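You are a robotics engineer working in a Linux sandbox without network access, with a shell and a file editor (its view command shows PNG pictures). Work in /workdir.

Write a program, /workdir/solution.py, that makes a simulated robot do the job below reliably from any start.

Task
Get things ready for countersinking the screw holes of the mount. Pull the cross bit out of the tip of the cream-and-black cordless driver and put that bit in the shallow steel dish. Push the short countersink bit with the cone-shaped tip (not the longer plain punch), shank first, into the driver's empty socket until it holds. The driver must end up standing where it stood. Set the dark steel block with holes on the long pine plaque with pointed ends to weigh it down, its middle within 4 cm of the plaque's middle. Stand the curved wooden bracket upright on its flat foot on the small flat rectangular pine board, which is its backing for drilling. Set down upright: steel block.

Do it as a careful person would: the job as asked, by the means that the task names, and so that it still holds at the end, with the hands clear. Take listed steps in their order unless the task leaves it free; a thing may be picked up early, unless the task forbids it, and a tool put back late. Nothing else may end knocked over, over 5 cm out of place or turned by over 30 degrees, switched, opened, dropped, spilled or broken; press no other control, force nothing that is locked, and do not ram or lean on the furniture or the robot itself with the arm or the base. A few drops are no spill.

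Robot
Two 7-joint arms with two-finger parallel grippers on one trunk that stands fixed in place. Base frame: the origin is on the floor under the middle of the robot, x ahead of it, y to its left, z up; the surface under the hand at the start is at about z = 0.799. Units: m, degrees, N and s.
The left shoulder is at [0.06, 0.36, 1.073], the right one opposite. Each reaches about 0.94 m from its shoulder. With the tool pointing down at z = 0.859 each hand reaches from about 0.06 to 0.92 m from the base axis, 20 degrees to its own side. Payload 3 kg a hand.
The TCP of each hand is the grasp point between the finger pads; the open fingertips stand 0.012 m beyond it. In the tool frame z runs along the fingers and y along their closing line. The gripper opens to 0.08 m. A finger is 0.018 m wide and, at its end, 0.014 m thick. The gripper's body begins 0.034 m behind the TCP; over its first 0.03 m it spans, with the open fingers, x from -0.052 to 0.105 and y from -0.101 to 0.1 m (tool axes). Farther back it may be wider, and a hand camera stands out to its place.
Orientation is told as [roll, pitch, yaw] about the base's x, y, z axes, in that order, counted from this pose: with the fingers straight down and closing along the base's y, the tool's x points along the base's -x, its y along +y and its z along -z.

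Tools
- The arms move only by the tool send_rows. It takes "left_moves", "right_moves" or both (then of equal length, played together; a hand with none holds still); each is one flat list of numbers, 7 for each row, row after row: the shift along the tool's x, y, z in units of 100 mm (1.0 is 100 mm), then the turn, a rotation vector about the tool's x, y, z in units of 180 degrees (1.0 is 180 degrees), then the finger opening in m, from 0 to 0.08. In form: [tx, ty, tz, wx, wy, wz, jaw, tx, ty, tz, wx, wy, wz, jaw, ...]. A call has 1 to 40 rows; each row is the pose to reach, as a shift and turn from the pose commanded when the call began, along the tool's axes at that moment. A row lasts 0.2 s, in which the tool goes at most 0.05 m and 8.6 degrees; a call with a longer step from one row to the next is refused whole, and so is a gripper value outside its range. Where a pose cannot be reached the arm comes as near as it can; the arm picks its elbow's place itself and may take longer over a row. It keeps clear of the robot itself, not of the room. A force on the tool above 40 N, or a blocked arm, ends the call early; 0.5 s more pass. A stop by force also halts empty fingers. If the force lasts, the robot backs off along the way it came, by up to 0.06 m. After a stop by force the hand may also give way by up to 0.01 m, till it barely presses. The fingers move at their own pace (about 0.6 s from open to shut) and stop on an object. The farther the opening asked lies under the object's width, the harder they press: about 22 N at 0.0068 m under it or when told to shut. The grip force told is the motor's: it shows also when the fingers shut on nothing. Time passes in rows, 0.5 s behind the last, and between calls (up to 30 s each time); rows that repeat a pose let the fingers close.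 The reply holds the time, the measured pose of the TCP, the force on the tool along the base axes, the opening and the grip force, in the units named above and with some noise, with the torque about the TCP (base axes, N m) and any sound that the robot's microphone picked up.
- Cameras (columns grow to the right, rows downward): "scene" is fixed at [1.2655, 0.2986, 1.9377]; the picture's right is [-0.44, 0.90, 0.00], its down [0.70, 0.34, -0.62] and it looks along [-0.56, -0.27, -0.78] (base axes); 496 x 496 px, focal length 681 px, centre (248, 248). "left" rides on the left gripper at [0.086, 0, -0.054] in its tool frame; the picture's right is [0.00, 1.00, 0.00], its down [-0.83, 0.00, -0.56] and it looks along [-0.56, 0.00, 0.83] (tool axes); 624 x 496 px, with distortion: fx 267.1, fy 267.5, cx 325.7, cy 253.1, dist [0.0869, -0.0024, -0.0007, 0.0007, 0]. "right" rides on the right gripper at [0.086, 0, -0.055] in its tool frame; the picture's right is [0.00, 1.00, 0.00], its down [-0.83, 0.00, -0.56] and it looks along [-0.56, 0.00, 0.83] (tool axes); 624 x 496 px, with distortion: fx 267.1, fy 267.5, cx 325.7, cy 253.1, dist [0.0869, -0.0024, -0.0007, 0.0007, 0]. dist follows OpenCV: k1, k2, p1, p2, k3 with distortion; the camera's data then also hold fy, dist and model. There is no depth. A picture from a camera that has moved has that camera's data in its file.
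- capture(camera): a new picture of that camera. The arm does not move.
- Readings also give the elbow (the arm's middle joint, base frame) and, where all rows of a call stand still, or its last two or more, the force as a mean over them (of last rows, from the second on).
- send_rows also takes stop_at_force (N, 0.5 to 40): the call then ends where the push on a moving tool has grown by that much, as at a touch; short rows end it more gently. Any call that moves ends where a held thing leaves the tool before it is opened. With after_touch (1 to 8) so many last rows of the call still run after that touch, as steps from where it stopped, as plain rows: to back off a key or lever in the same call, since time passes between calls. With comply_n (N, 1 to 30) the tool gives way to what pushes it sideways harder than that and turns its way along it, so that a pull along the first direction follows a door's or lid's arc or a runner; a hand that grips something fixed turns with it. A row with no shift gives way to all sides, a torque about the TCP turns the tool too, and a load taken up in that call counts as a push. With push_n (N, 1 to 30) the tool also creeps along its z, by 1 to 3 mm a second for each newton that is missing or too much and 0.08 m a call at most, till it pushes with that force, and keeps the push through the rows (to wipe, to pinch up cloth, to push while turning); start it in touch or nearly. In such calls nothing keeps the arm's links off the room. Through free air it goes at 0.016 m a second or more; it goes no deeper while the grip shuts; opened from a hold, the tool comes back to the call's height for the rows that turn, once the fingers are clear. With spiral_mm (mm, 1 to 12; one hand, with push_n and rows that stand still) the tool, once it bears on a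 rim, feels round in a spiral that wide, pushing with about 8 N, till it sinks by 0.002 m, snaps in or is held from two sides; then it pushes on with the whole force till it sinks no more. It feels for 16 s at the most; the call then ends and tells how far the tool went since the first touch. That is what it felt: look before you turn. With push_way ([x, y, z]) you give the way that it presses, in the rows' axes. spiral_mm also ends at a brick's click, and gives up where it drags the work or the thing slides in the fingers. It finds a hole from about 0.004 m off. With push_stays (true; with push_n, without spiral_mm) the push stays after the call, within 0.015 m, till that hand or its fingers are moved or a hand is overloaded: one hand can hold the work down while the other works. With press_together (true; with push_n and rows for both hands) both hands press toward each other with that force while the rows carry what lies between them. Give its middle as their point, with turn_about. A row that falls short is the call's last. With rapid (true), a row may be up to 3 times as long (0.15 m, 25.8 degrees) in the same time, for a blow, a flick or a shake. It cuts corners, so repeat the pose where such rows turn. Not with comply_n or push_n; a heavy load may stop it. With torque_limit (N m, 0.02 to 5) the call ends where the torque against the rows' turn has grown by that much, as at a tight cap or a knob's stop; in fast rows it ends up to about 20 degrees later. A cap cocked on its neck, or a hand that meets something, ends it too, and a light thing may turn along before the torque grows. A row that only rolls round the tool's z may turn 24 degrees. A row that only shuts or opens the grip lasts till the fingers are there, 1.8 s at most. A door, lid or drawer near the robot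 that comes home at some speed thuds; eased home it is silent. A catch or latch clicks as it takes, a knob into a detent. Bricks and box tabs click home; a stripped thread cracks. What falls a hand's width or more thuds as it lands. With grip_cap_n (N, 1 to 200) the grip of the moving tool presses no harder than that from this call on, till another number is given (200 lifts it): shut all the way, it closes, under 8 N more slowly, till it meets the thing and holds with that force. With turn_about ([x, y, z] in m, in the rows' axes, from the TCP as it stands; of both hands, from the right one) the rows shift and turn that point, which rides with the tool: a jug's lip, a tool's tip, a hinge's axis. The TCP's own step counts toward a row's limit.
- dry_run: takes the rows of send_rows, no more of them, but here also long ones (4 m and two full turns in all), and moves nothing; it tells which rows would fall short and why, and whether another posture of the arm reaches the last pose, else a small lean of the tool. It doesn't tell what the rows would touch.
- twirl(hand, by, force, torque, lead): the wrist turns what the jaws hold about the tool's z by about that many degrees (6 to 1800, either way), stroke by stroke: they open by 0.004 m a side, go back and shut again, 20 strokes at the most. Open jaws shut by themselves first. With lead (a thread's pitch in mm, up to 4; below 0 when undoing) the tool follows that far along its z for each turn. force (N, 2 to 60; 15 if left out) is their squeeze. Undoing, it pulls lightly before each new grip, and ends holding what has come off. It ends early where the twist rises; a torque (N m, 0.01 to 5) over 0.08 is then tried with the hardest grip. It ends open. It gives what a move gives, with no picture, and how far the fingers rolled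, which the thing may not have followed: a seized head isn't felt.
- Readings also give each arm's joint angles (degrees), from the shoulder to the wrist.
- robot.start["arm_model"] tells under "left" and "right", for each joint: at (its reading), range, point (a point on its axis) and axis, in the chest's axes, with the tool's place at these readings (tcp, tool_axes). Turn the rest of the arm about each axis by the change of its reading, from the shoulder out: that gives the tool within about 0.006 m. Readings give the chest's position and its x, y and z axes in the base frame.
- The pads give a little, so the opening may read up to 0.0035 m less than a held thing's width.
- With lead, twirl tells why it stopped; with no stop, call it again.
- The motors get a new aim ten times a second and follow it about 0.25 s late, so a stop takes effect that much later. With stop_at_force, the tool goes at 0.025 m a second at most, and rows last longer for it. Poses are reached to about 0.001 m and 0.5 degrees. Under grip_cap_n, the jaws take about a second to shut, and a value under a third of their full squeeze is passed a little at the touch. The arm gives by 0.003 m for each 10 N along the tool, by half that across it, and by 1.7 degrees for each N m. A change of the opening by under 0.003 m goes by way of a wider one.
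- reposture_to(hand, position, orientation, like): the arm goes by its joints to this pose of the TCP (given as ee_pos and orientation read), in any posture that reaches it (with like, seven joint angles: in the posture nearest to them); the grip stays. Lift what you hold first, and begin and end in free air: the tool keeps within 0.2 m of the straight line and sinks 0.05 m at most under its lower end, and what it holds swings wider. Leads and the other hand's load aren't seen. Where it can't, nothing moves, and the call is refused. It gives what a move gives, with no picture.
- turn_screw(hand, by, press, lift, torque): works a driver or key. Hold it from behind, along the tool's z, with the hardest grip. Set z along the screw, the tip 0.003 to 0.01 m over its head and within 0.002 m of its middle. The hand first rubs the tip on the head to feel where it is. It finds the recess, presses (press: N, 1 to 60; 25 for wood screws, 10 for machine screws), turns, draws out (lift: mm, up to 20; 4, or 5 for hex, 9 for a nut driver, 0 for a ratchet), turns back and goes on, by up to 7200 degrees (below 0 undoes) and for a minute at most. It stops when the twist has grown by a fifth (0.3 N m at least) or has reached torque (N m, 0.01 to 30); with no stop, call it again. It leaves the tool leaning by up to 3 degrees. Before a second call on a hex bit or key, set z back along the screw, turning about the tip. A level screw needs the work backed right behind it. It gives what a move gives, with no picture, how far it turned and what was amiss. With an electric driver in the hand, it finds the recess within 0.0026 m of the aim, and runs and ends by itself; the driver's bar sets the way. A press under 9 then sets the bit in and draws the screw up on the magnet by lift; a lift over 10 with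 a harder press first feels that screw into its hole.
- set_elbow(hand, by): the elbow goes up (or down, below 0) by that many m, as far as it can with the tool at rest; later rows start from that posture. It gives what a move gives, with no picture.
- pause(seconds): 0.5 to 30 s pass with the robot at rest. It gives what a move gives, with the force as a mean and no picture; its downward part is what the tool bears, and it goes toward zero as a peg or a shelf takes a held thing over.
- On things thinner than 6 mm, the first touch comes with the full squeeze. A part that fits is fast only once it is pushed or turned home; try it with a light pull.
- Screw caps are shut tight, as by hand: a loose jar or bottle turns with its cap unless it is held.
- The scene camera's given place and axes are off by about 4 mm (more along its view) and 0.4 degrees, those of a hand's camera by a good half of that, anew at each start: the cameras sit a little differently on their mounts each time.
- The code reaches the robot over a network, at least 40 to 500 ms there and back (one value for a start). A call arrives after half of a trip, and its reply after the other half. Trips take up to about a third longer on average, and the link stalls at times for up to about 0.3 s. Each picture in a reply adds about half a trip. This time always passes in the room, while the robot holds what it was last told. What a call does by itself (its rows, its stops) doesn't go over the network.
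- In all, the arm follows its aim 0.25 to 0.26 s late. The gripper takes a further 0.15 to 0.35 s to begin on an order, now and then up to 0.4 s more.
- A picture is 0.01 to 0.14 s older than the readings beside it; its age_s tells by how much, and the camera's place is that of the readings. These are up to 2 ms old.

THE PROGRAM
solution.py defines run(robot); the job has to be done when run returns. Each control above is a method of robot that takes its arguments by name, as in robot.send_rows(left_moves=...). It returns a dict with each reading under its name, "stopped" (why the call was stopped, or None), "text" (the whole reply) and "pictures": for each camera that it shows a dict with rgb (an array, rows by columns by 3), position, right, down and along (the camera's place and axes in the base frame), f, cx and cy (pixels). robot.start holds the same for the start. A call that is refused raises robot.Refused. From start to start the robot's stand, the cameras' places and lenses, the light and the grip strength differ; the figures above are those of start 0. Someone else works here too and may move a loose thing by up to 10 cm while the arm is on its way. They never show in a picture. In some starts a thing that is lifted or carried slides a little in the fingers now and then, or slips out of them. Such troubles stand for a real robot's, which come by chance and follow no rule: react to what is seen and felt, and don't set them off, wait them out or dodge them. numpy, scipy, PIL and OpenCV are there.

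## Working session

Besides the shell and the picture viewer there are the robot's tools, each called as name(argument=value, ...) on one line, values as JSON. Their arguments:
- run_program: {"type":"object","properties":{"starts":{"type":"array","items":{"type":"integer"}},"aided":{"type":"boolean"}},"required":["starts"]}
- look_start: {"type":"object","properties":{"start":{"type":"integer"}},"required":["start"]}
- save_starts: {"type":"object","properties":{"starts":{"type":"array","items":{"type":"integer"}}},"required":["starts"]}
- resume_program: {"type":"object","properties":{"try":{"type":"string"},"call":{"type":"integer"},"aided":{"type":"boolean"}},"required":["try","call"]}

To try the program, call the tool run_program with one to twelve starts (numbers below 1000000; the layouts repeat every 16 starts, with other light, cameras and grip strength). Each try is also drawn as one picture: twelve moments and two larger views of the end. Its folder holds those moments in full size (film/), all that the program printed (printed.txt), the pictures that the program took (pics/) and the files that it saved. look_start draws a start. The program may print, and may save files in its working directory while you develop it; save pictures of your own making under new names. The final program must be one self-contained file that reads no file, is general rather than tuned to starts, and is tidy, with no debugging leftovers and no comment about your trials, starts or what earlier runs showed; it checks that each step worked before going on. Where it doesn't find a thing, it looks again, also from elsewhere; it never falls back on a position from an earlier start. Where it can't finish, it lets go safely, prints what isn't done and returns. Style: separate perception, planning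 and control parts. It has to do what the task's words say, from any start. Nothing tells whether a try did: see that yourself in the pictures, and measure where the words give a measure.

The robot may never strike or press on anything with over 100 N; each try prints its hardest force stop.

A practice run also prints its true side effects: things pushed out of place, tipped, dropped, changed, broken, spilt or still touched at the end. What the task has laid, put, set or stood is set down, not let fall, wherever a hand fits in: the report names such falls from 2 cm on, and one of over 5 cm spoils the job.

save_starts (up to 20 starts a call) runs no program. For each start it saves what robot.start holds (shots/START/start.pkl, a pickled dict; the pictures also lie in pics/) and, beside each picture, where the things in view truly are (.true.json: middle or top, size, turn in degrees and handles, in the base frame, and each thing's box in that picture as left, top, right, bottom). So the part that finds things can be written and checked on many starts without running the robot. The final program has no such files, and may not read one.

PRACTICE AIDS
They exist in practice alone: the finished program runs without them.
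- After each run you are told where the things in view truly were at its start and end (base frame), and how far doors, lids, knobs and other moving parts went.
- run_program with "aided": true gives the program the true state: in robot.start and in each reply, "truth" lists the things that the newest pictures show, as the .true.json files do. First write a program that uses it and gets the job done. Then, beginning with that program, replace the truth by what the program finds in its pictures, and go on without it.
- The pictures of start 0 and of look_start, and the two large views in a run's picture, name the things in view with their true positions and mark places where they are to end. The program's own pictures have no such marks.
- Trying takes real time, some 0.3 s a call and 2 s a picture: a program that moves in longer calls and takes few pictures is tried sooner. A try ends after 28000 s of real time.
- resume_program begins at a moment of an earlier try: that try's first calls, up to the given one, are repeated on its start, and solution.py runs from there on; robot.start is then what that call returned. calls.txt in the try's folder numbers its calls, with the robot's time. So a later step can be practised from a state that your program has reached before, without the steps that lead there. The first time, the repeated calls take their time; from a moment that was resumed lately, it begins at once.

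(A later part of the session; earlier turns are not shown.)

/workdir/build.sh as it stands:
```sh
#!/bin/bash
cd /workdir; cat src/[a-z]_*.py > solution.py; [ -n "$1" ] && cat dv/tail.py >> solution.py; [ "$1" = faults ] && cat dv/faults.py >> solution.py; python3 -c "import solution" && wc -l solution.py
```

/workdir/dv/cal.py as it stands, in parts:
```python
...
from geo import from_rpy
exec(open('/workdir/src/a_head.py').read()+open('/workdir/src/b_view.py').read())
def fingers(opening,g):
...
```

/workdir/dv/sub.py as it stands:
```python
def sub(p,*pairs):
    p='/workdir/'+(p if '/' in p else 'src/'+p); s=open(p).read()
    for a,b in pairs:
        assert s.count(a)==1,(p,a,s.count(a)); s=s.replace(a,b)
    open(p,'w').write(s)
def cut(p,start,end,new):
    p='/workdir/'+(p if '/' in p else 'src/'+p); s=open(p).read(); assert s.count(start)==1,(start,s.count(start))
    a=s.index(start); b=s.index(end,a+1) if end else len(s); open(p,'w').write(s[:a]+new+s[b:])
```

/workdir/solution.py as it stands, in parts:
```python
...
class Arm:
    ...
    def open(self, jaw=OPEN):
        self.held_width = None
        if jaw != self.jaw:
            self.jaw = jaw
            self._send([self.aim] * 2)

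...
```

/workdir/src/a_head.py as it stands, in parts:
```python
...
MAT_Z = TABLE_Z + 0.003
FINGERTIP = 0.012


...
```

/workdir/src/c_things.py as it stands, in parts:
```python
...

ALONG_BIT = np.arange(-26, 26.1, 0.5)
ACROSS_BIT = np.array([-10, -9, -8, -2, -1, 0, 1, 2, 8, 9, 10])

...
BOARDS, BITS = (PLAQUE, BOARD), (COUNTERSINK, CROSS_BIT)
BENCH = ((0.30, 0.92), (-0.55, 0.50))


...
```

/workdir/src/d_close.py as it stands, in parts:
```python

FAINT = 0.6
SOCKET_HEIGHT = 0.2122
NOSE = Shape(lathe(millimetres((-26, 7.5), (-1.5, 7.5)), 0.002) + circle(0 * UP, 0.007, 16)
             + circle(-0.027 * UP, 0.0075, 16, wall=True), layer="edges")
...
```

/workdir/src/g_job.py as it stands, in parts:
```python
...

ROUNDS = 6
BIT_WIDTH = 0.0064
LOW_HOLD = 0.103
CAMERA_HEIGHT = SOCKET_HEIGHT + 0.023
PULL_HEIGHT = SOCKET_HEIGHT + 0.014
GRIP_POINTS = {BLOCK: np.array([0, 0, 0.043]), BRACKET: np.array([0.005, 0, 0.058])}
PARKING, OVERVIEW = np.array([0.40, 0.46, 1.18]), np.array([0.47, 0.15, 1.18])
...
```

run_program(starts=[2011,2122,2233,2344,2455,2566,2677,2788], aided=false)

```text
start 2011: the program ran to its end; ended at 483 s after 286 calls; force stops 0; side effects: none; picture: runs/025_start2011/film.png
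truly, at the start (base frame, m): driver socket middle [0.65, -0.17, 1.0], turned to 0.0 degrees (shut 0.0, open 360.0); steel dish top [0.62, -0.33, 0.801], turned -90.0 degrees; countersink bit middle [0.672, 0.058, 0.805], turned 101.0 degrees; steel setup block middle [0.602, 0.218, 0.827], turned -55.0 degrees; pine plaque middle [0.538, 0.049, 0.811], turned -90.0 degrees; wooden bracket middle [0.683, 0.217, 0.838], turned 11.0 degrees; pine blank middle [0.4, 0.15, 0.812], turned -90.0 degrees; cross bit middle [0.65, -0.17, 1.021], turned -90.0 degrees; driver forward button middle [0.65, -0.193, 0.954], slid to -0.0 (shut 0.0, open 0.003); driver reverse button middle [0.65, -0.193, 0.934], slid to -0.0 (shut 0.0, open 0.003); cordless driver middle [0.65, -0.17, 0.894], turned -90.0 degrees; blue screwdriver middle [0.414, -0.282, 0.815], turned 26.0 degrees; centre punch middle [0.458, -0.072, 0.806], turned 42.0 degrees; cutting mat middle [0.566, 0.057, 0.8], turned -90.0 degrees
truly, at the end (base frame, m): driver socket middle [0.649, -0.17, 1.0], turned to 10.0 degrees (shut 0.0, open 360.0); steel dish top [0.62, -0.33, 0.801], turned -90.0 degrees; countersink bit middle [0.649, -0.17, 1.02], turned 110.0 degrees; steel setup block middle [0.539, 0.051, 0.846], turned -55.0 degrees; pine plaque middle [0.538, 0.049, 0.811], turned -90.0 degrees; wooden bracket middle [0.4, 0.151, 0.857], turned 90.0 degrees; pine blank middle [0.4, 0.15, 0.812], turned -90.0 degrees; wax sponge middle [0.42, -0.59, 0.813]; sanding block middle [0.55, -0.48, 0.814], turned -20.0 degrees; ruler middle [0.365, 0.61, 0.8], turned -88.0 degrees; blue screwdriver middle [0.414, -0.282, 0.815], turned 26.0 degrees; driver forward button middle [0.649, -0.193, 0.954],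 slid to -0.0 (shut 0.0, open 0.003); spring clamp middle [0.48, 0.67, 0.811], turned -60.0 degrees; driver reverse button middle [0.649, -0.193, 0.934], slid to -0.0 (shut 0.0, open 0.003)
truly, parts that move: driver socket turns from 0 (shut) to 360 (open) degrees: 0 at the start, -0.1 to 10 on the way, 10 at the end; driver forward button slides from 0 (shut) to 3 (open) mm: -0 at the start, -0 to -0 on the way, -0 at the end; driver reverse button slides from 0 (shut) to 3 (open) mm: -0 at the start, -0 to -0 on the way, -0 at the end; screw case catch turns from 0 (shut) to 80 (open) degrees: -0 at the start, -0 to -0 on the way, -0 at the end; screw case lid turns from 0 (shut) to 115 (open) degrees: -0 at the start, -0 to -0 on the way, -0 at the end; lamp shade turns from -20 (shut) to 50 (open) degrees: 0 at the start, 0 to 0 on the way, 0 at the end
1x The job is done.

start 2122: the program ran to its end; ended at 422 s after 285 calls; force stops 0; side effects: none; picture: runs/025_start2122/film.png
truly, at the start (base frame, m): driver socket middle [0.65, -0.12, 1.0], turned to 0.0 degrees (shut 0.0, open 360.0); steel dish top [0.62, -0.28, 0.801], turned -90.0 degrees; countersink bit middle [0.672, 0.108, 0.805], turned 101.0 degrees; steel setup block middle [0.602, 0.268, 0.827], turned -55.0 degrees; pine plaque middle [0.538, 0.099, 0.811], turned -90.0 degrees; wooden bracket middle [0.683, 0.267, 0.838], turned 11.0 degrees; pine blank middle [0.4, 0.2, 0.812], turned -90.0 degrees; cross bit middle [0.65, -0.12, 1.021], turned -90.0 degrees; driver forward button middle [0.65, -0.143, 0.954], slid to -0.0 (shut 0.0, open 0.003); driver reverse button middle [0.65, -0.143, 0.934], slid to -0.0 (shut 0.0, open 0.003); cordless driver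 middle [0.65, -0.12, 0.894], turned -90.0 degrees; cutting mat middle [0.566, 0.107, 0.8], turned -90.0 degrees; steel dish middle [0.62, -0.28, 0.807], turned -90.0 degrees
truly, at the end (base frame, m): driver socket middle [0.65, -0.121, 1.0], turned to -2.6 degrees (shut 0.0, open 360.0); steel dish top [0.62, -0.28, 0.801], turned -90.0 degrees; countersink bit middle [0.65, -0.121, 1.02], turned 82.0 degrees; steel setup block middle [0.539, 0.1, 0.846], turned -56.0 degrees; pine plaque middle [0.538, 0.099, 0.811], turned -90.0 degrees; wooden bracket middle [0.4, 0.201, 0.857], turned 90.0 degrees; pine blank middle [0.4, 0.2, 0.812], turned -90.0 degrees; wax sponge middle [0.42, -0.54, 0.813]; sanding block middle [0.55, -0.43, 0.814], turned -20.0 degrees
truly, parts that move: driver socket turns from 0 (shut) to 360 (open) degrees: 0 at the start, -2.6 to 0 on the way, -2.6 at the end; driver forward button slides from 0 (shut) to 3 (open) mm: -0 at the start, -0 to -0 on the way, -0 at the end; driver reverse button slides from 0 (shut) to 3 (open) mm: -0 at the start, -0 to -0 on the way, -0 at the end; hilt button slides from 0 (shut) to 2 (open) mm: -0 at the start, -0 to -0 on the way, -0 at the end; screw case catch turns from 0 (shut) to 80 (open) degrees: -0 at the start, -0 to -0 on the way, -0 at the end; screw case lid turns from 0 (shut) to 115 (open) degrees: -0 at the start, -0 to -0 on the way, -0 at the end; lamp shade turns from -20 (shut) to 50 (open) degrees: 0 at the start, 0 to 0 on the way, 0 at the end
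1x The job is done.

start 2233: the program ran to its end; ended at 451 s after 290 calls; force stops 0; side effects: none; picture: runs/025_start2233/film.png
truly, at the start (base frame, m): driver socket middle [0.7, -0.17, 1.0], turned to 0.0 degrees (shut 0.0, open 360.0); steel dish top [0.67, -0.33, 0.801], turned -90.0 degrees; countersink bit middle [0.722, 0.058, 0.805], turned 101.0 degrees; steel setup block middle [0.652, 0.218, 0.827], turned -55.0 degrees; pine plaque middle [0.588, 0.049, 0.811], turned -90.0 degrees; wooden bracket middle [0.733, 0.217, 0.838], turned 11.0 degrees; pine blank middle [0.45, 0.15, 0.812], turned -90.0 degrees; cross bit middle [0.7, -0.17, 1.021], turned -90.0 degrees; driver forward button middle [0.7, -0.193, 0.954], slid to -0.0 (shut 0.0, open 0.003); driver reverse button middle [0.7, -0.193, 0.934], slid to -0.0 (shut 0.0, open 0.003); blue screwdriver middle [0.464, -0.282, 0.815], turned 26.0 degrees; cordless driver middle [0.7, -0.17, 0.894], turned -90.0 degrees; centre punch middle [0.508, -0.072, 0.806], turned 42.0 degrees; steel dish middle [0.67, -0.33, 0.807], turned -90.0 degrees; sanding block middle [0.6, -0.48, 0.814], turned -20.0 degrees
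truly, at the end (base frame, m): driver socket middle [0.7, -0.17, 1.0], turned to 4.7 degrees (shut 0.0, open 360.0); steel dish top [0.67, -0.33, 0.801], turned -90.0 degrees; countersink bit middle [0.7, -0.17, 1.02], turned 98.0 degrees; steel setup block middle [0.588, 0.051, 0.846], turned -55.0 degrees; pine plaque middle [0.588, 0.049, 0.811], turned -90.0 degrees; wooden bracket middle [0.449, 0.151, 0.857], turned 90.0 degrees; pine blank middle [0.45, 0.15, 0.812], turned -90.0 degrees; wax sponge middle [0.47, -0.59, 0.813]; ruler middle [0.415, 0.61, 0.8], turned -88.0 degrees; sanding block middle [0.6, -0.48, 0.814], turned -20.0 degrees; blue screwdriver middle [0.464, -0.282, 0.815], turned 26.0 degrees
truly, parts that move: driver socket turns from 0 (shut) to 360 (open) degrees: 0 at the start, -0.2 to 4.7 on the way, 4.7 at the end; driver forward button slides from 0 (shut) to 3 (open) mm: -0 at the start, -0 to -0 on the way, -0 at the end; driver reverse button slides from 0 (shut) to 3 (open) mm: -0 at the start, -0 to -0 on the way, -0 at the end; screw case catch turns from 0 (shut) to 80 (open) degrees: -0 at the start, -0 to -0 on the way, -0 at the end; screw case lid turns from 0 (shut) to 115 (open) degrees: -0 at the start, -0 to -0 on the way, -0 at the end; lamp shade turns from -20 (shut) to 50 (open) degrees: 0 at the start, 0 to 0 on the way, 0 at the end
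1x The job is done.

start 2344: the program ran to its end; ended at 543 s after 291 calls; force stops 0; side effects: none; picture: runs/025_start2344/film.png
truly, at the start (base frame, m): driver socket middle [0.65, -0.17, 1.0], turned to 0.0 degrees (shut 0.0, open 360.0); steel dish top [0.62, -0.33, 0.801], turned -90.0 degrees; countersink bit middle [0.672, 0.058, 0.805], turned 101.0 degrees; steel setup block middle [0.602, 0.218, 0.827], turned -55.0 degrees; pine plaque middle [0.538, 0.049, 0.811], turned -90.0 degrees; wooden bracket middle [0.683, 0.217, 0.838], turned 11.0 degrees; pine blank middle [0.4, 0.15, 0.812], turned -90.0 degrees; cross bit middle [0.65, -0.17, 1.021], turned -90.0 degrees; driver forward button middle [0.65, -0.193, 0.954], slid to -0.0 (shut 0.0, open 0.003); driver reverse button middle [0.65, -0.193, 0.934], slid to -0.0 (shut 0.0, open 0.003); cordless driver middle [0.65, -0.17, 0.894], turned -90.0 degrees; cutting mat middle [0.566, 0.057, 0.8], turned -90.0 degrees; slotted pine stand middle [0.853, 0.235, 0.843], turned -90.0 degrees; centre punch middle [0.458, -0.072, 0.806], turned 42.0 degrees; blue screwdriver middle [0.414, -0.282, 0.815], turned 26.0 degrees; steel dish middle [0.62, -0.33, 0.807], turned -90.0 degrees
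truly, at the end (base frame, m): driver socket middle [0.65, -0.171, 1.0], turned to 10.8 degrees (shut 0.0, open 360.0); steel dish top [0.62, -0.33, 0.801], turned -90.0 degrees; countersink bit middle [0.65, -0.171, 1.02], turned 105.0 degrees; steel setup block middle [0.538, 0.051, 0.846], turned -56.0 degrees; pine plaque middle [0.538, 0.049, 0.811], turned -90.0 degrees; wooden bracket middle [0.4, 0.152, 0.857], turned 90.0 degrees; pine blank middle [0.4, 0.15, 0.812], turned -90.0 degrees; wax sponge middle [0.42, -0.59, 0.813]; sanding block middle [0.55, -0.48, 0.814], turned -20.0 degrees; blue screwdriver middle [0.414, -0.282, 0.815], turned 26.0 degrees; driver forward button middle [0.65, -0.193, 0.954], slid to -0.0 (shut 0.0, open 0.003); spring clamp middle [0.48, 0.67, 0.811], turned -60.0 degrees; driver reverse button middle [0.65, -0.193, 0.934], slid to -0.0 (shut 0.0, open 0.003)
truly, parts that move: driver socket turns from 0 (shut) to 360 (open) degrees: 0 at the start, 0 to 10.8 on the way, 10.8 at the end; driver forward button slides from 0 (shut) to 3 (open) mm: -0 at the start, -0 to -0 on the way, -0 at the end; driver reverse button slides from 0 (shut) to 3 (open) mm: -0 at the start, -0 to -0 on the way, -0 at the end; screw case catch turns from 0 (shut) to 80 (open) degrees: -0 at the start, -0 to -0 on the way, -0 at the end; screw case lid turns from 0 (shut) to 115 (open) degrees: -0 at the start, -0 to -0 on the way, -0 at the end; lamp shade turns from -20 (shut) to 50 (open) degrees: 0 at the start, 0 to 0 on the way, 0 at the end
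1x The job is done.

start 2455: the program ran to its end; ended at 484 s after 287 calls; force stops 0; side effects: none; picture: runs/025_start2455/film.png
truly, at the start (base frame, m): driver socket middle [0.65, -0.12, 1.0], turned to 0.0 degrees (shut 0.0, open 360.0); steel dish top [0.62, -0.28, 0.801], turned -90.0 degrees; countersink bit middle [0.672, 0.108, 0.805], turned 101.0 degrees; steel setup block middle [0.602, 0.268, 0.827], turned -55.0 degrees; pine plaque middle [0.538, 0.099, 0.811], turned -90.0 degrees; wooden bracket middle [0.683, 0.267, 0.838], turned 11.0 degrees; pine blank middle [0.4, 0.2, 0.812], turned -90.0 degrees; cross bit middle [0.65, -0.12, 1.021], turned -90.0 degrees; driver forward button middle [0.65, -0.143, 0.954], slid to -0.0 (shut 0.0, open 0.003); driver reverse button middle [0.65, -0.143, 0.934], slid to -0.0 (shut 0.0, open 0.003); cordless driver middle [0.65, -0.12, 0.894], turned -90.0 degrees; steel dish middle [0.62, -0.28, 0.807], turned -90.0 degrees; paste wax tin lid middle [0.69, -0.46, 0.83], turned -90.0 degrees; sanding block middle [0.55, -0.43, 0.814], turned -20.0 degrees; paste wax tin middle [0.69, -0.46, 0.816], turned -90.0 degrees; prop hilt middle [0.797, -0.434, 0.818], turned -87.0 degrees
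truly, at the end (base frame, m): driver socket middle [0.65, -0.12, 1.0], turned to -2.9 degrees (shut 0.0, open 360.0); steel dish top [0.62, -0.28, 0.801], turned -90.0 degrees; countersink bit middle [0.65, -0.12, 1.02], turned 87.0 degrees; steel setup block middle [0.54, 0.1, 0.846], turned -55.0 degrees; pine plaque middle [0.538, 0.099, 0.811], turned -90.0 degrees; wooden bracket middle [0.398, 0.201, 0.857], turned 90.0 degrees; pine blank middle [0.4, 0.2, 0.812], turned -90.0 degrees; wax sponge middle [0.42, -0.54, 0.813]; sanding block middle [0.55, -0.43, 0.814], turned -20.0 degrees; ruler middle [0.365, 0.66, 0.8], turned -88.0 degrees
truly, parts that move: driver socket turns from 0 (shut) to 360 (open) degrees: 0 at the start, -3 to 0.1 on the way, -2.9 at the end; driver forward button slides from 0 (shut) to 3 (open) mm: -0 at the start, -0 to -0 on the way, -0 at the end; driver reverse button slides from 0 (shut) to 3 (open) mm: -0 at the start, -0 to -0 on the way, -0 at the end; hilt button slides from 0 (shut) to 2 (open) mm: -0 at the start, -0 to -0 on the way, -0 at the end; screw case catch turns from 0 (shut) to 80 (open) degrees: -0 at the start, -0 to -0 on the way, -0 at the end; screw case lid turns from 0 (shut) to 115 (open) degrees: -0 at the start, -0 to -0 on the way, -0 at the end; lamp shade turns from -20 (shut) to 50 (open) degrees: 0 at the start, 0 to 0 on the way, 0 at the end
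1x The job is done.

start 2566: the program ran to its end; ended at 542 s after 290 calls; force stops 0; side effects: none; picture: runs/025_start2566/film.png
truly, at the start (base frame, m): driver socket middle [0.7, -0.17, 1.0], turned to 0.0 degrees (shut 0.0, open 360.0); steel dish top [0.67, -0.33, 0.801], turned -90.0 degrees; countersink bit middle [0.722, 0.058, 0.805], turned 101.0 degrees; steel setup block middle [0.652, 0.218, 0.827], turned -55.0 degrees; pine plaque middle [0.588, 0.049, 0.811], turned -90.0 degrees; wooden bracket middle [0.733, 0.217, 0.838], turned 11.0 degrees; pine blank middle [0.45, 0.15, 0.812], turned -90.0 degrees; cross bit middle [0.7, -0.17, 1.021], turned -90.0 degrees; driver forward button middle [0.7, -0.193, 0.954], slid to -0.0 (shut 0.0, open 0.003); driver reverse button middle [0.7, -0.193, 0.934], slid to -0.0 (shut 0.0, open 0.003); cordless driver middle [0.7, -0.17, 0.894], turned -90.0 degrees; steel dish middle [0.67, -0.33, 0.807], turned -90.0 degrees; blue screwdriver middle [0.464, -0.282, 0.815], turned 26.0 degrees; sanding block middle [0.6, -0.48, 0.814], turned -20.0 degrees; centre punch middle [0.508, -0.072, 0.806], turned 42.0 degrees; paste wax tin lid middle [0.74, -0.51, 0.83], turned -90.0 degrees
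truly, at the end (base frame, m): driver socket middle [0.701, -0.17, 1.0], turned to 0.4 degrees (shut 0.0, open 360.0); steel dish top [0.67, -0.33, 0.801], turned -90.0 degrees; countersink bit middle [0.701, -0.17, 1.02], turned 91.0 degrees; steel setup block middle [0.589, 0.051, 0.846], turned -87.0 degrees; pine plaque middle [0.588, 0.049, 0.811], turned -90.0 degrees; wooden bracket middle [0.45, 0.15, 0.857], turned 90.0 degrees; pine blank middle [0.45, 0.15, 0.812], turned -90.0 degrees; wax sponge middle [0.47, -0.59, 0.813]; ruler middle [0.415, 0.61, 0.8], turned -88.0 degrees; sanding block middle [0.6, -0.48, 0.814], turned -20.0 degrees; blue screwdriver middle [0.464, -0.282, 0.815], turned 26.0 degrees
truly, parts that move: driver socket turns from 0 (shut) to 360 (open) degrees: 0 at the start, -0.4 to 2.6 on the way, 0.4 at the end; driver forward button slides from 0 (shut) to 3 (open) mm: -0 at the start, -0 to -0 on the way, -0 at the end; driver reverse button slides from 0 (shut) to 3 (open) mm: -0 at the start, -0 to -0 on the way, -0 at the end; screw case catch turns from 0 (shut) to 80 (open) degrees: -0 at the start, -0 to -0 on the way, -0 at the end; screw case lid turns from 0 (shut) to 115 (open) degrees: -0 at the start, -0 to -0 on the way, -0 at the end; lamp shade turns from -20 (shut) to 50 (open) degrees: 0 at the start, 0 to 0 on the way, 0 at the end
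1x The job is done.

start 2677: the program ran to its end; ended at 473 s after 288 calls; force stops 0; side effects: none; picture: runs/025_start2677/film.png
truly, at the start (base frame, m): driver socket middle [0.65, -0.17, 1.0], turned to 0.0 degrees (shut 0.0, open 360.0); steel dish top [0.62, -0.33, 0.801], turned -90.0 degrees; countersink bit middle [0.672, 0.058, 0.805], turned 101.0 degrees; steel setup block middle [0.602, 0.218, 0.827], turned -55.0 degrees; pine plaque middle [0.538, 0.049, 0.811], turned -90.0 degrees; wooden bracket middle [0.683, 0.217, 0.838], turned 11.0 degrees; pine blank middle [0.4, 0.15, 0.812], turned -90.0 degrees; cross bit middle [0.65, -0.17, 1.021], turned -90.0 degrees; driver forward button middle [0.65, -0.193, 0.954], slid to -0.0 (shut 0.0, open 0.003); driver reverse button middle [0.65, -0.193, 0.934], slid to -0.0 (shut 0.0, open 0.003); cordless driver middle [0.65, -0.17, 0.894], turned -90.0 degrees; blue screwdriver middle [0.414, -0.282, 0.815], turned 26.0 degrees; centre punch middle [0.458, -0.072, 0.806], turned 42.0 degrees; cutting mat middle [0.566, 0.057, 0.8], turned -90.0 degrees
truly, at the end (base frame, m): driver socket middle [0.65, -0.17, 1.0], turned to 6.8 degrees (shut 0.0, open 360.0); steel dish top [0.62, -0.33, 0.801], turned -90.0 degrees; countersink bit middle [0.65, -0.17, 1.02], turned 102.0 degrees; steel setup block middle [0.538, 0.049, 0.846], turned -55.0 degrees; pine plaque middle [0.538, 0.049, 0.811], turned -90.0 degrees; wooden bracket middle [0.399, 0.15, 0.857], turned 90.0 degrees; pine blank middle [0.4, 0.15, 0.812], turned -90.0 degrees; wax sponge middle [0.42, -0.59, 0.813]; sanding block middle [0.55, -0.48, 0.814], turned -20.0 degrees; ruler middle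 [0.365, 0.61, 0.8], turned -88.0 degrees; blue screwdriver middle [0.414, -0.282, 0.815], turned 26.0 degrees; driver forward button middle [0.65, -0.193, 0.954], slid to -0.0 (shut 0.0, open 0.003); driver reverse button middle [0.65, -0.193, 0.934], slid to -0.0 (shut 0.0, open 0.003)
truly, parts that move: driver socket turns from 0 (shut) to 360 (open) degrees: 0 at the start, 0 to 6.8 on the way, 6.8 at the end; driver forward button slides from 0 (shut) to 3 (open) mm: -0 at the start, -0 to -0 on the way, -0 at the end; driver reverse button slides from 0 (shut) to 3 (open) mm: -0 at the start, -0 to -0 on the way, -0 at the end; screw case catch turns from 0 (shut) to 80 (open) degrees: -0 at the start, -0 to -0 on the way, -0 at the end; screw case lid turns from 0 (shut) to 115 (open) degrees: -0 at the start, -0 to -0 on the way, -0 at the end; lamp shade turns from -20 (shut) to 50 (open) degrees: 0 at the start, 0 to 0 on the way, 0 at the end
1x The job is done.

start 2788: the program ran to its end; ended at 426 s after 287 calls; force stops 0; side effects: none; picture: runs/025_start2788/film.png
truly, at the start (base frame, m): driver socket middle [0.65, -0.12, 1.0], turned to 0.0 degrees (shut 0.0, open 360.0); steel dish top [0.62, -0.28, 0.801], turned -90.0 degrees; countersink bit middle [0.672, 0.108, 0.805], turned 101.0 degrees; steel setup block middle [0.602, 0.268, 0.827], turned -55.0 degrees; pine plaque middle [0.538, 0.099, 0.811], turned -90.0 degrees; wooden bracket middle [0.683, 0.267, 0.838], turned 11.0 degrees; pine blank middle [0.4, 0.2, 0.812], turned -90.0 degrees; cross bit middle [0.65, -0.12, 1.021], turned -90.0 degrees; driver forward button middle [0.65, -0.143, 0.954], slid to -0.0 (shut 0.0, open 0.003); driver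 reverse button middle [0.65, -0.143, 0.934], slid to -0.0 (shut 0.0, open 0.003); cordless driver middle [0.65, -0.12, 0.894], turned -90.0 degrees
truly, at the end (base frame, m): driver socket middle [0.651, -0.121, 1.0], turned to -4.0 degrees (shut 0.0, open 360.0); steel dish top [0.62, -0.28, 0.801], turned -90.0 degrees; countersink bit middle [0.651, -0.121, 1.02], turned 84.0 degrees; steel setup block middle [0.539, 0.101, 0.846], turned -55.0 degrees; pine plaque middle [0.538, 0.099, 0.811], turned -90.0 degrees; wooden bracket middle [0.4, 0.201, 0.857], turned 90.0 degrees; pine blank middle [0.4, 0.2, 0.812], turned -90.0 degrees; wax sponge middle [0.42, -0.54, 0.813]; sanding block middle [0.55, -0.43, 0.814], turned -20.0 degrees; ruler middle [0.365, 0.66, 0.8], turned -88.0 degrees
truly, parts that move: driver socket turns from 0 (shut) to 360 (open) degrees: 0 at the start, -4 to 1 on the way, -4 at the end; driver forward button slides from 0 (shut) to 3 (open) mm: -0 at the start, -0 to -0 on the way, -0 at the end; driver reverse button slides from 0 (shut) to 3 (open) mm: -0 at the start, -0 to -0 on the way, -0 at the end; hilt button slides from 0 (shut) to 2 (open) mm: -0 at the start, -0 to -0 on the way, -0 at the end; screw case catch turns from 0 (shut) to 80 (open) degrees: -0 at the start, -0 to -0 on the way, -0 at the end; screw case lid turns from 0 (shut) to 115 (open) degrees: -0 at the start, -0 to -0 on the way, -0 at the end; lamp shade turns from -20 (shut) to 50 (open) degrees: 0 at the start, 0 to 0 on the way, 0 at the end
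1x The job is done.
```

```bash
cd /workdir; ls runs/025_start2011/film runs/025_start2011/pics | head -70 | tr '\n' ' '; echo; for d in runs/025_*; do echo "$(basename $d): $(grep -h 'bit_in_dish\|socket_is_filled\|is_anchored' $d/log.txt | sed 's/.*\(bit_in_dish\|socket_is_filled\|is_anchored\).*->/\1/; s/  */ /g' | tr '\n' ';' | cut -c1-200) | $(grep -A4 '> release_driver' $d/log.txt | grep recognise | sed 's/.*-> <cordless driver//; s/  */ /g' | tr '\n' ';')"; done; cat dv/slips.py | head -40; python3 dv/slips.py '025_*'
```

```text
runs/025_start2011/film: 00_0s.png 01_47s.png 02_66s.png 03_92s.png 04_117s.png 05_139s.png 06_180s.png 07_214s.png 08_279s.png 09_350s.png 10_413s.png 11_483s.png  runs/025_start2011/pics: 000_left.json 000_left.png 000_right.json 000_right.png 000_scene.json 000_scene.png 004_left.json 004_left.png 010_right.json 010_right.png 017_right.json 017_right.png 021_right.json 021_right.png 032_left.json 032_left.png 037_left.json 037_left.png 041_left.json 041_left.png 052_right.json 052_right.png 063_left.json 063_left.png 076_right.json 076_right.png 088_right.json 088_right.png 092_right.json 092_right.png 094_right.json 094_right.png 103_left.json 103_left.png 107_right.json 107_right.png 113_left.json 113_left.png 118_left.json 118_left.png 121_left.json 121_left.png 128_right.json 128_right.png 132_right.json 132_right.png 136_right.json 136_right.png 140_right.json 140_right.png 146_left.json 146_left.png 161_right.json 161_right.png 165_right.json 
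025_start2011: bit_in_dish <bit in the dish [ 0.6225 -0.3305 0.8005] -180 s=0.70> (0.3s);is_anchored True (8.4s);socket_is_filled True (0.1s); |  [ 0.6488 -0.1689 0.802 ] 0 s=0.73> (0.1s); [ 0.6494 -0.1702 0.802 ] 0 s=0.73> (0.1s);
025_start2122: bit_in_dish <bit in the dish [ 0.6238 -0.2825 0.8005] -180 s=0.70> (0.2s);is_anchored True (6.9s);socket_is_filled True (0.1s); |  [ 0.6488 -0.1202 0.802 ] 0 s=0.77> (0.3s); [ 0.6499 -0.1212 0.802 ] 0 s=0.72> (0.2s);
025_start2233: bit_in_dish <bit in the dish [ 0.6729 -0.3321 0.8005] -180 s=0.69> (0.2s);is_anchored True (9.0s);socket_is_filled True (0.0s); |  [ 0.6999 -0.1691 0.802 ] 0 s=0.74> (0.1s); [ 0.699 -0.1707 0.802 ] 0 s=0.72> (0.1s);
025_start2344: bit_in_dish <bit in the dish [ 0.6225 -0.3288 0.8005] -180 s=0.65> (0.3s);is_anchored True (14.6s);socket_is_filled True (0.1s); |  [ 0.6504 -0.1695 0.802 ] 0 s=0.74> (0.2s); [ 0.65 -0.1721 0.802 ] 0 s=0.67> (0.2s);
025_start2455: bit_in_dish <bit in the dish [ 0.6226 -0.2825 0.8005] -180 s=0.70> (0.4s);is_anchored True (9.8s);socket_is_filled True (0.1s); |  [ 0.6508 -0.1194 0.802 ] 0 s=0.75> (0.1s); [ 0.6493 -0.1204 0.802 ] 0 s=0.74> (0.2s);
025_start2566: bit_in_dish <bit in the dish [ 0.6715 -0.3304 0.8005] 179 s=0.70> (0.3s);is_anchored True (11.5s);socket_is_filled True (0.1s); |  [ 0.7006 -0.1684 0.802 ] 0 s=0.73> (0.2s); [ 0.7008 -0.1704 0.802 ] 0 s=0.73> (0.2s);
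025_start2677: bit_in_dish <bit in the dish [ 0.6247 -0.3323 0.8005] 179 s=0.71> (0.4s);is_anchored True (9.0s);socket_is_filled True (0.1s); |  [ 0.6503 -0.1692 0.802 ] 0 s=0.74> (0.2s); [ 0.6495 -0.1705 0.802 ] 0 s=0.73> (0.1s);
025_start2788: bit_in_dish <bit in the dish [ 0.6229 -0.2807 0.8005] -180 s=0.72> (0.2s);is_anchored True (8.8s);socket_is_filled True (0.0s); |  [ 0.6513 -0.1202 0.802 ] 0 s=0.74> (0.1s); [ 0.6514 -0.1206 0.802 ] 0 s=0.73> (0.1s);
import re,sys,glob,numpy as np
for d in sorted(glob.glob('/workdir/runs/'+sys.argv[1])):
    try: L=open(d+'/log.txt').read().split('\n')
    except: continue
    o=[]
    for i,l in enumerate(L):
        if '> put_down' in l:
            z=float(re.search(r'\[\s*\S+\s+\S+\s+(\S+)\s*\] R',l)[1])
            for m in L[i:i+8]:
                if "'stop_at_force': 2.5" in m:
                    o.append('%+.1f'%(1000*(float(re.search(r', ([\d.]+)\]',m)[1])-z))); break
    mv=[]
    for l in L:
        m=re.search(r'recognise  (.*?) \[V.*\] \[\s*(\S+)\s+(\S+)\s+\S+\s*\].*-> (None|<.*? \[\s*(\S+)\s+(\S+))',l)
        if m:
            if m[4]=='None': mv.append(m[1]+':None')
            elif np.hypot(float(m[2])-float(m[5]),float(m[3])-float(m[6]))>0.012: mv.append(m[1]+':%.0f'%(1000*np.hypot(float(m[2])-float(m[5]),float(m[3])-float(m[6]))))
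    h=[re.search(r'heard: ([^\']*)',l)[1] for l in L if 'heard' in l]
    print(d[14:],o,mv,h)
025_start2011 ['+1.3', '+0.9', '+1.0'] [] ['pop', 'snap']
025_start2122 ['+1.1', '+0.7', '+0.4'] [] ['pop', 'snap']
025_start2233 ['+1.2', '+0.0', '+0.1'] [] ['pop', 'snap']
025_start2344 ['+1.2', '+0.1', '+1.0'] [] ['pop', 'snap']
025_start2455 ['+1.2', '-0.5', '+0.9'] [] ['pop', 'snap']
025_start2566 ['+1.4', '+0.1', '-0.3'] [] ['pop', 'snap']
025_start2677 ['+1.0', '+0.5', '+0.8'] [] ['pop', 'snap']
025_start2788 ['+1.2', '+0.4', '+0.5'] [] ['pop', 'snap']
```

View /workdir/runs/025_start2566/film.png

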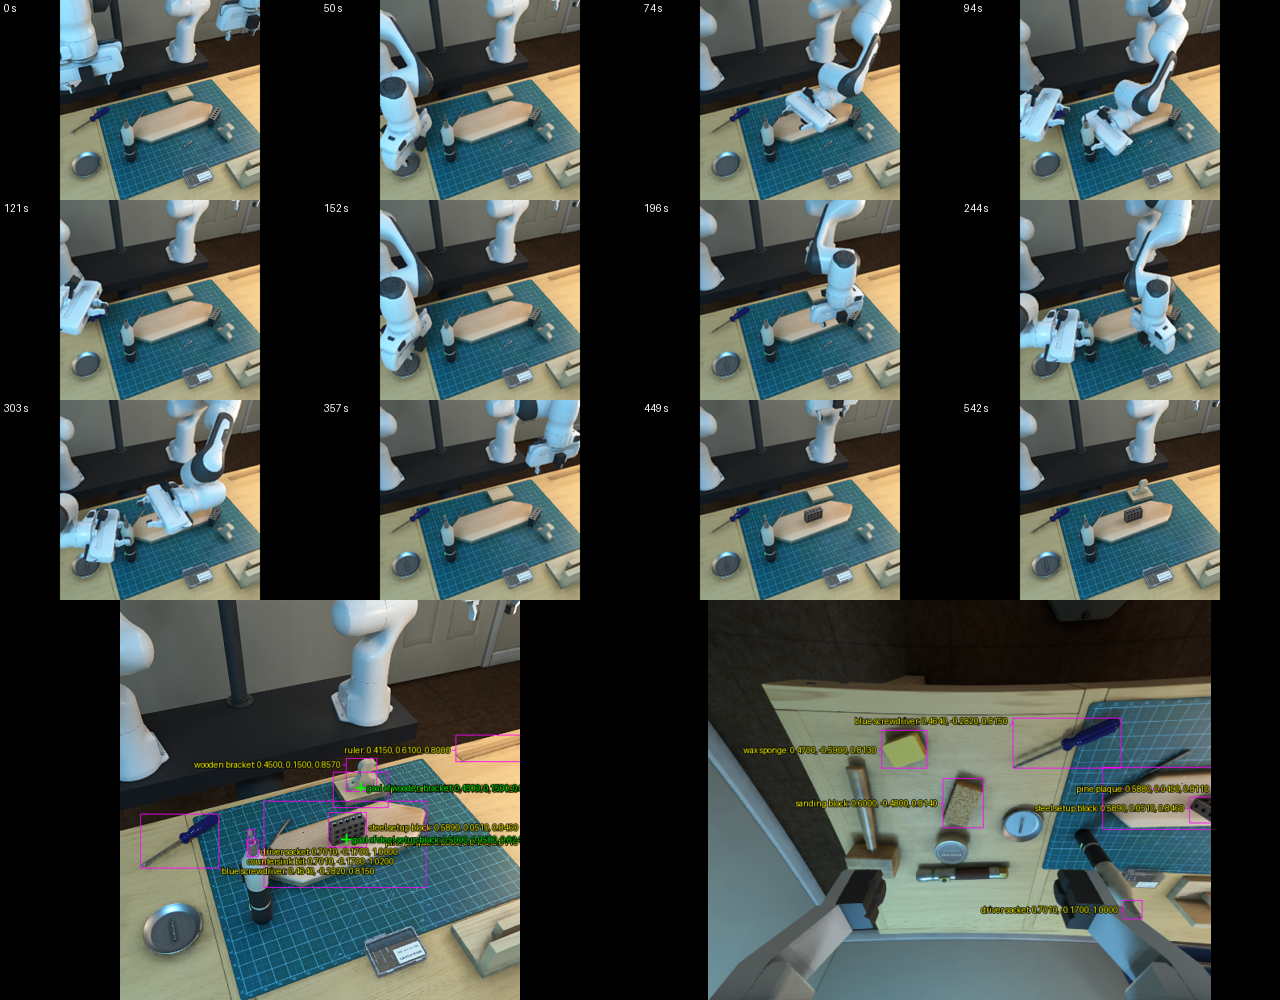

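```bash
cd /workdir; python3 - <<'EOF'
exec(open('/workdir/dv/sub.py').read())
sub('a_head.py', ("FINGERTIP = 0.012\n", "FINGERTIP = 0.012  # how far the fingertips stand beyond the tool's point\n"))
sub('c_things.py', ("ALONG_BIT = np.arange(-26, 26.1, 0.5)\n", "ALONG_BIT = np.arange(-26, 26.1, 0.5)  # where a bit's colours are sampled, in mm from its middle\n"),
    ("BENCH = ((0.30, 0.92), (-0.55, 0.50))\n", "BENCH = ((0.30, 0.92), (-0.55, 0.50))  # the spans of x and y that are searched\n"))
sub('d_close.py', ("FAINT = 0.6\n", "FAINT = 0.6  # the share of a kind's least score at which a sighting is worth a closer look\n"),
    ("SOCKET_HEIGHT = 0.2122\n", "SOCKET_HEIGHT = 0.2122  # of its rim, over the driver's foot\n"))
sub('g_job.py', ("ROUNDS = 6\n", "ROUNDS = 6  # of work or of checking, for each step\n"),
    ("LOW_HOLD = 0.103\n", "LOW_HOLD = 0.103  # heights over the driver's foot: a grip below its buttons\n"),
    ("CAMERA_HEIGHT = SOCKET_HEIGHT + 0.023\n", "CAMERA_HEIGHT = SOCKET_HEIGHT + 0.023  # the camera that watches the socket\n"),
    ("PULL_HEIGHT = SOCKET_HEIGHT + 0.014\n", "PULL_HEIGHT = SOCKET_HEIGHT + 0.014  # the grip on the cross bit\n"))
EOF
./build.sh; awk 'length>120' solution.py | wc -l; grep -n 'truth\|open(\|pickle\|import ' solution.py | grep -v '\.open(\|def open'; grep -n '#' solution.py | grep -v '====' | cut -c1-130; grep -n 'print(' solution.py
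```

```text
1458 solution.py
0
6:import warnings
7:from dataclasses import dataclass, field, replace
8:from functools import lru_cache
10:import cv2
11:import numpy as np
12:from scipy.spatial.transform import Rotation
18:FINGERTIP = 0.012  # how far the fingertips stand beyond the tool's point
57:# Perception
421:ALONG_BIT = np.arange(-26, 26.1, 0.5)  # where a bit's colours are sampled, in mm from its middle
465:BENCH = ((0.30, 0.92), (-0.55, 0.50))  # the spans of x and y that are searched
548:FAINT = 0.6  # the share of a kind's least score at which a sighting is worth a closer look
549:SOCKET_HEIGHT = 0.2122  # of its rim, over the driver's foot
663:# Planning
819:# Control
999:# The job
1002:ROUNDS = 6  # of work or of checking, for each step
1004:LOW_HOLD = 0.103  # heights over the driver's foot: a grip below its buttons
1005:CAMERA_HEIGHT = SOCKET_HEIGHT + 0.023  # the camera that watches the socket
1006:PULL_HEIGHT = SOCKET_HEIGHT + 0.014  # the grip on the cross bit
1056:    # ---- Getting about -----------------------------------------------------------------------------------------------
1138:    # ---- Looking -----------------------------------------------------------------------------------------------------
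1193:    # ---- Taking hold -------------------------------------------------------------------------------------------------
1276:    # ---- The cross bit -----------------------------------------------------------------------------------------------
1329:    # ---- The countersink bit -----------------------------------------------------------------------------------------
1430:    # ---- The block and the bracket -----------------------------------------------------------------------------------
1036:        print(f"Not done: {'; '.join(undone)}." if undone else "The job is done.")
1048:                print(f"Trouble while trying to {name}: {trouble}.")
1104:                    print(f"Trouble while clearing the hands: {trouble}.")
```

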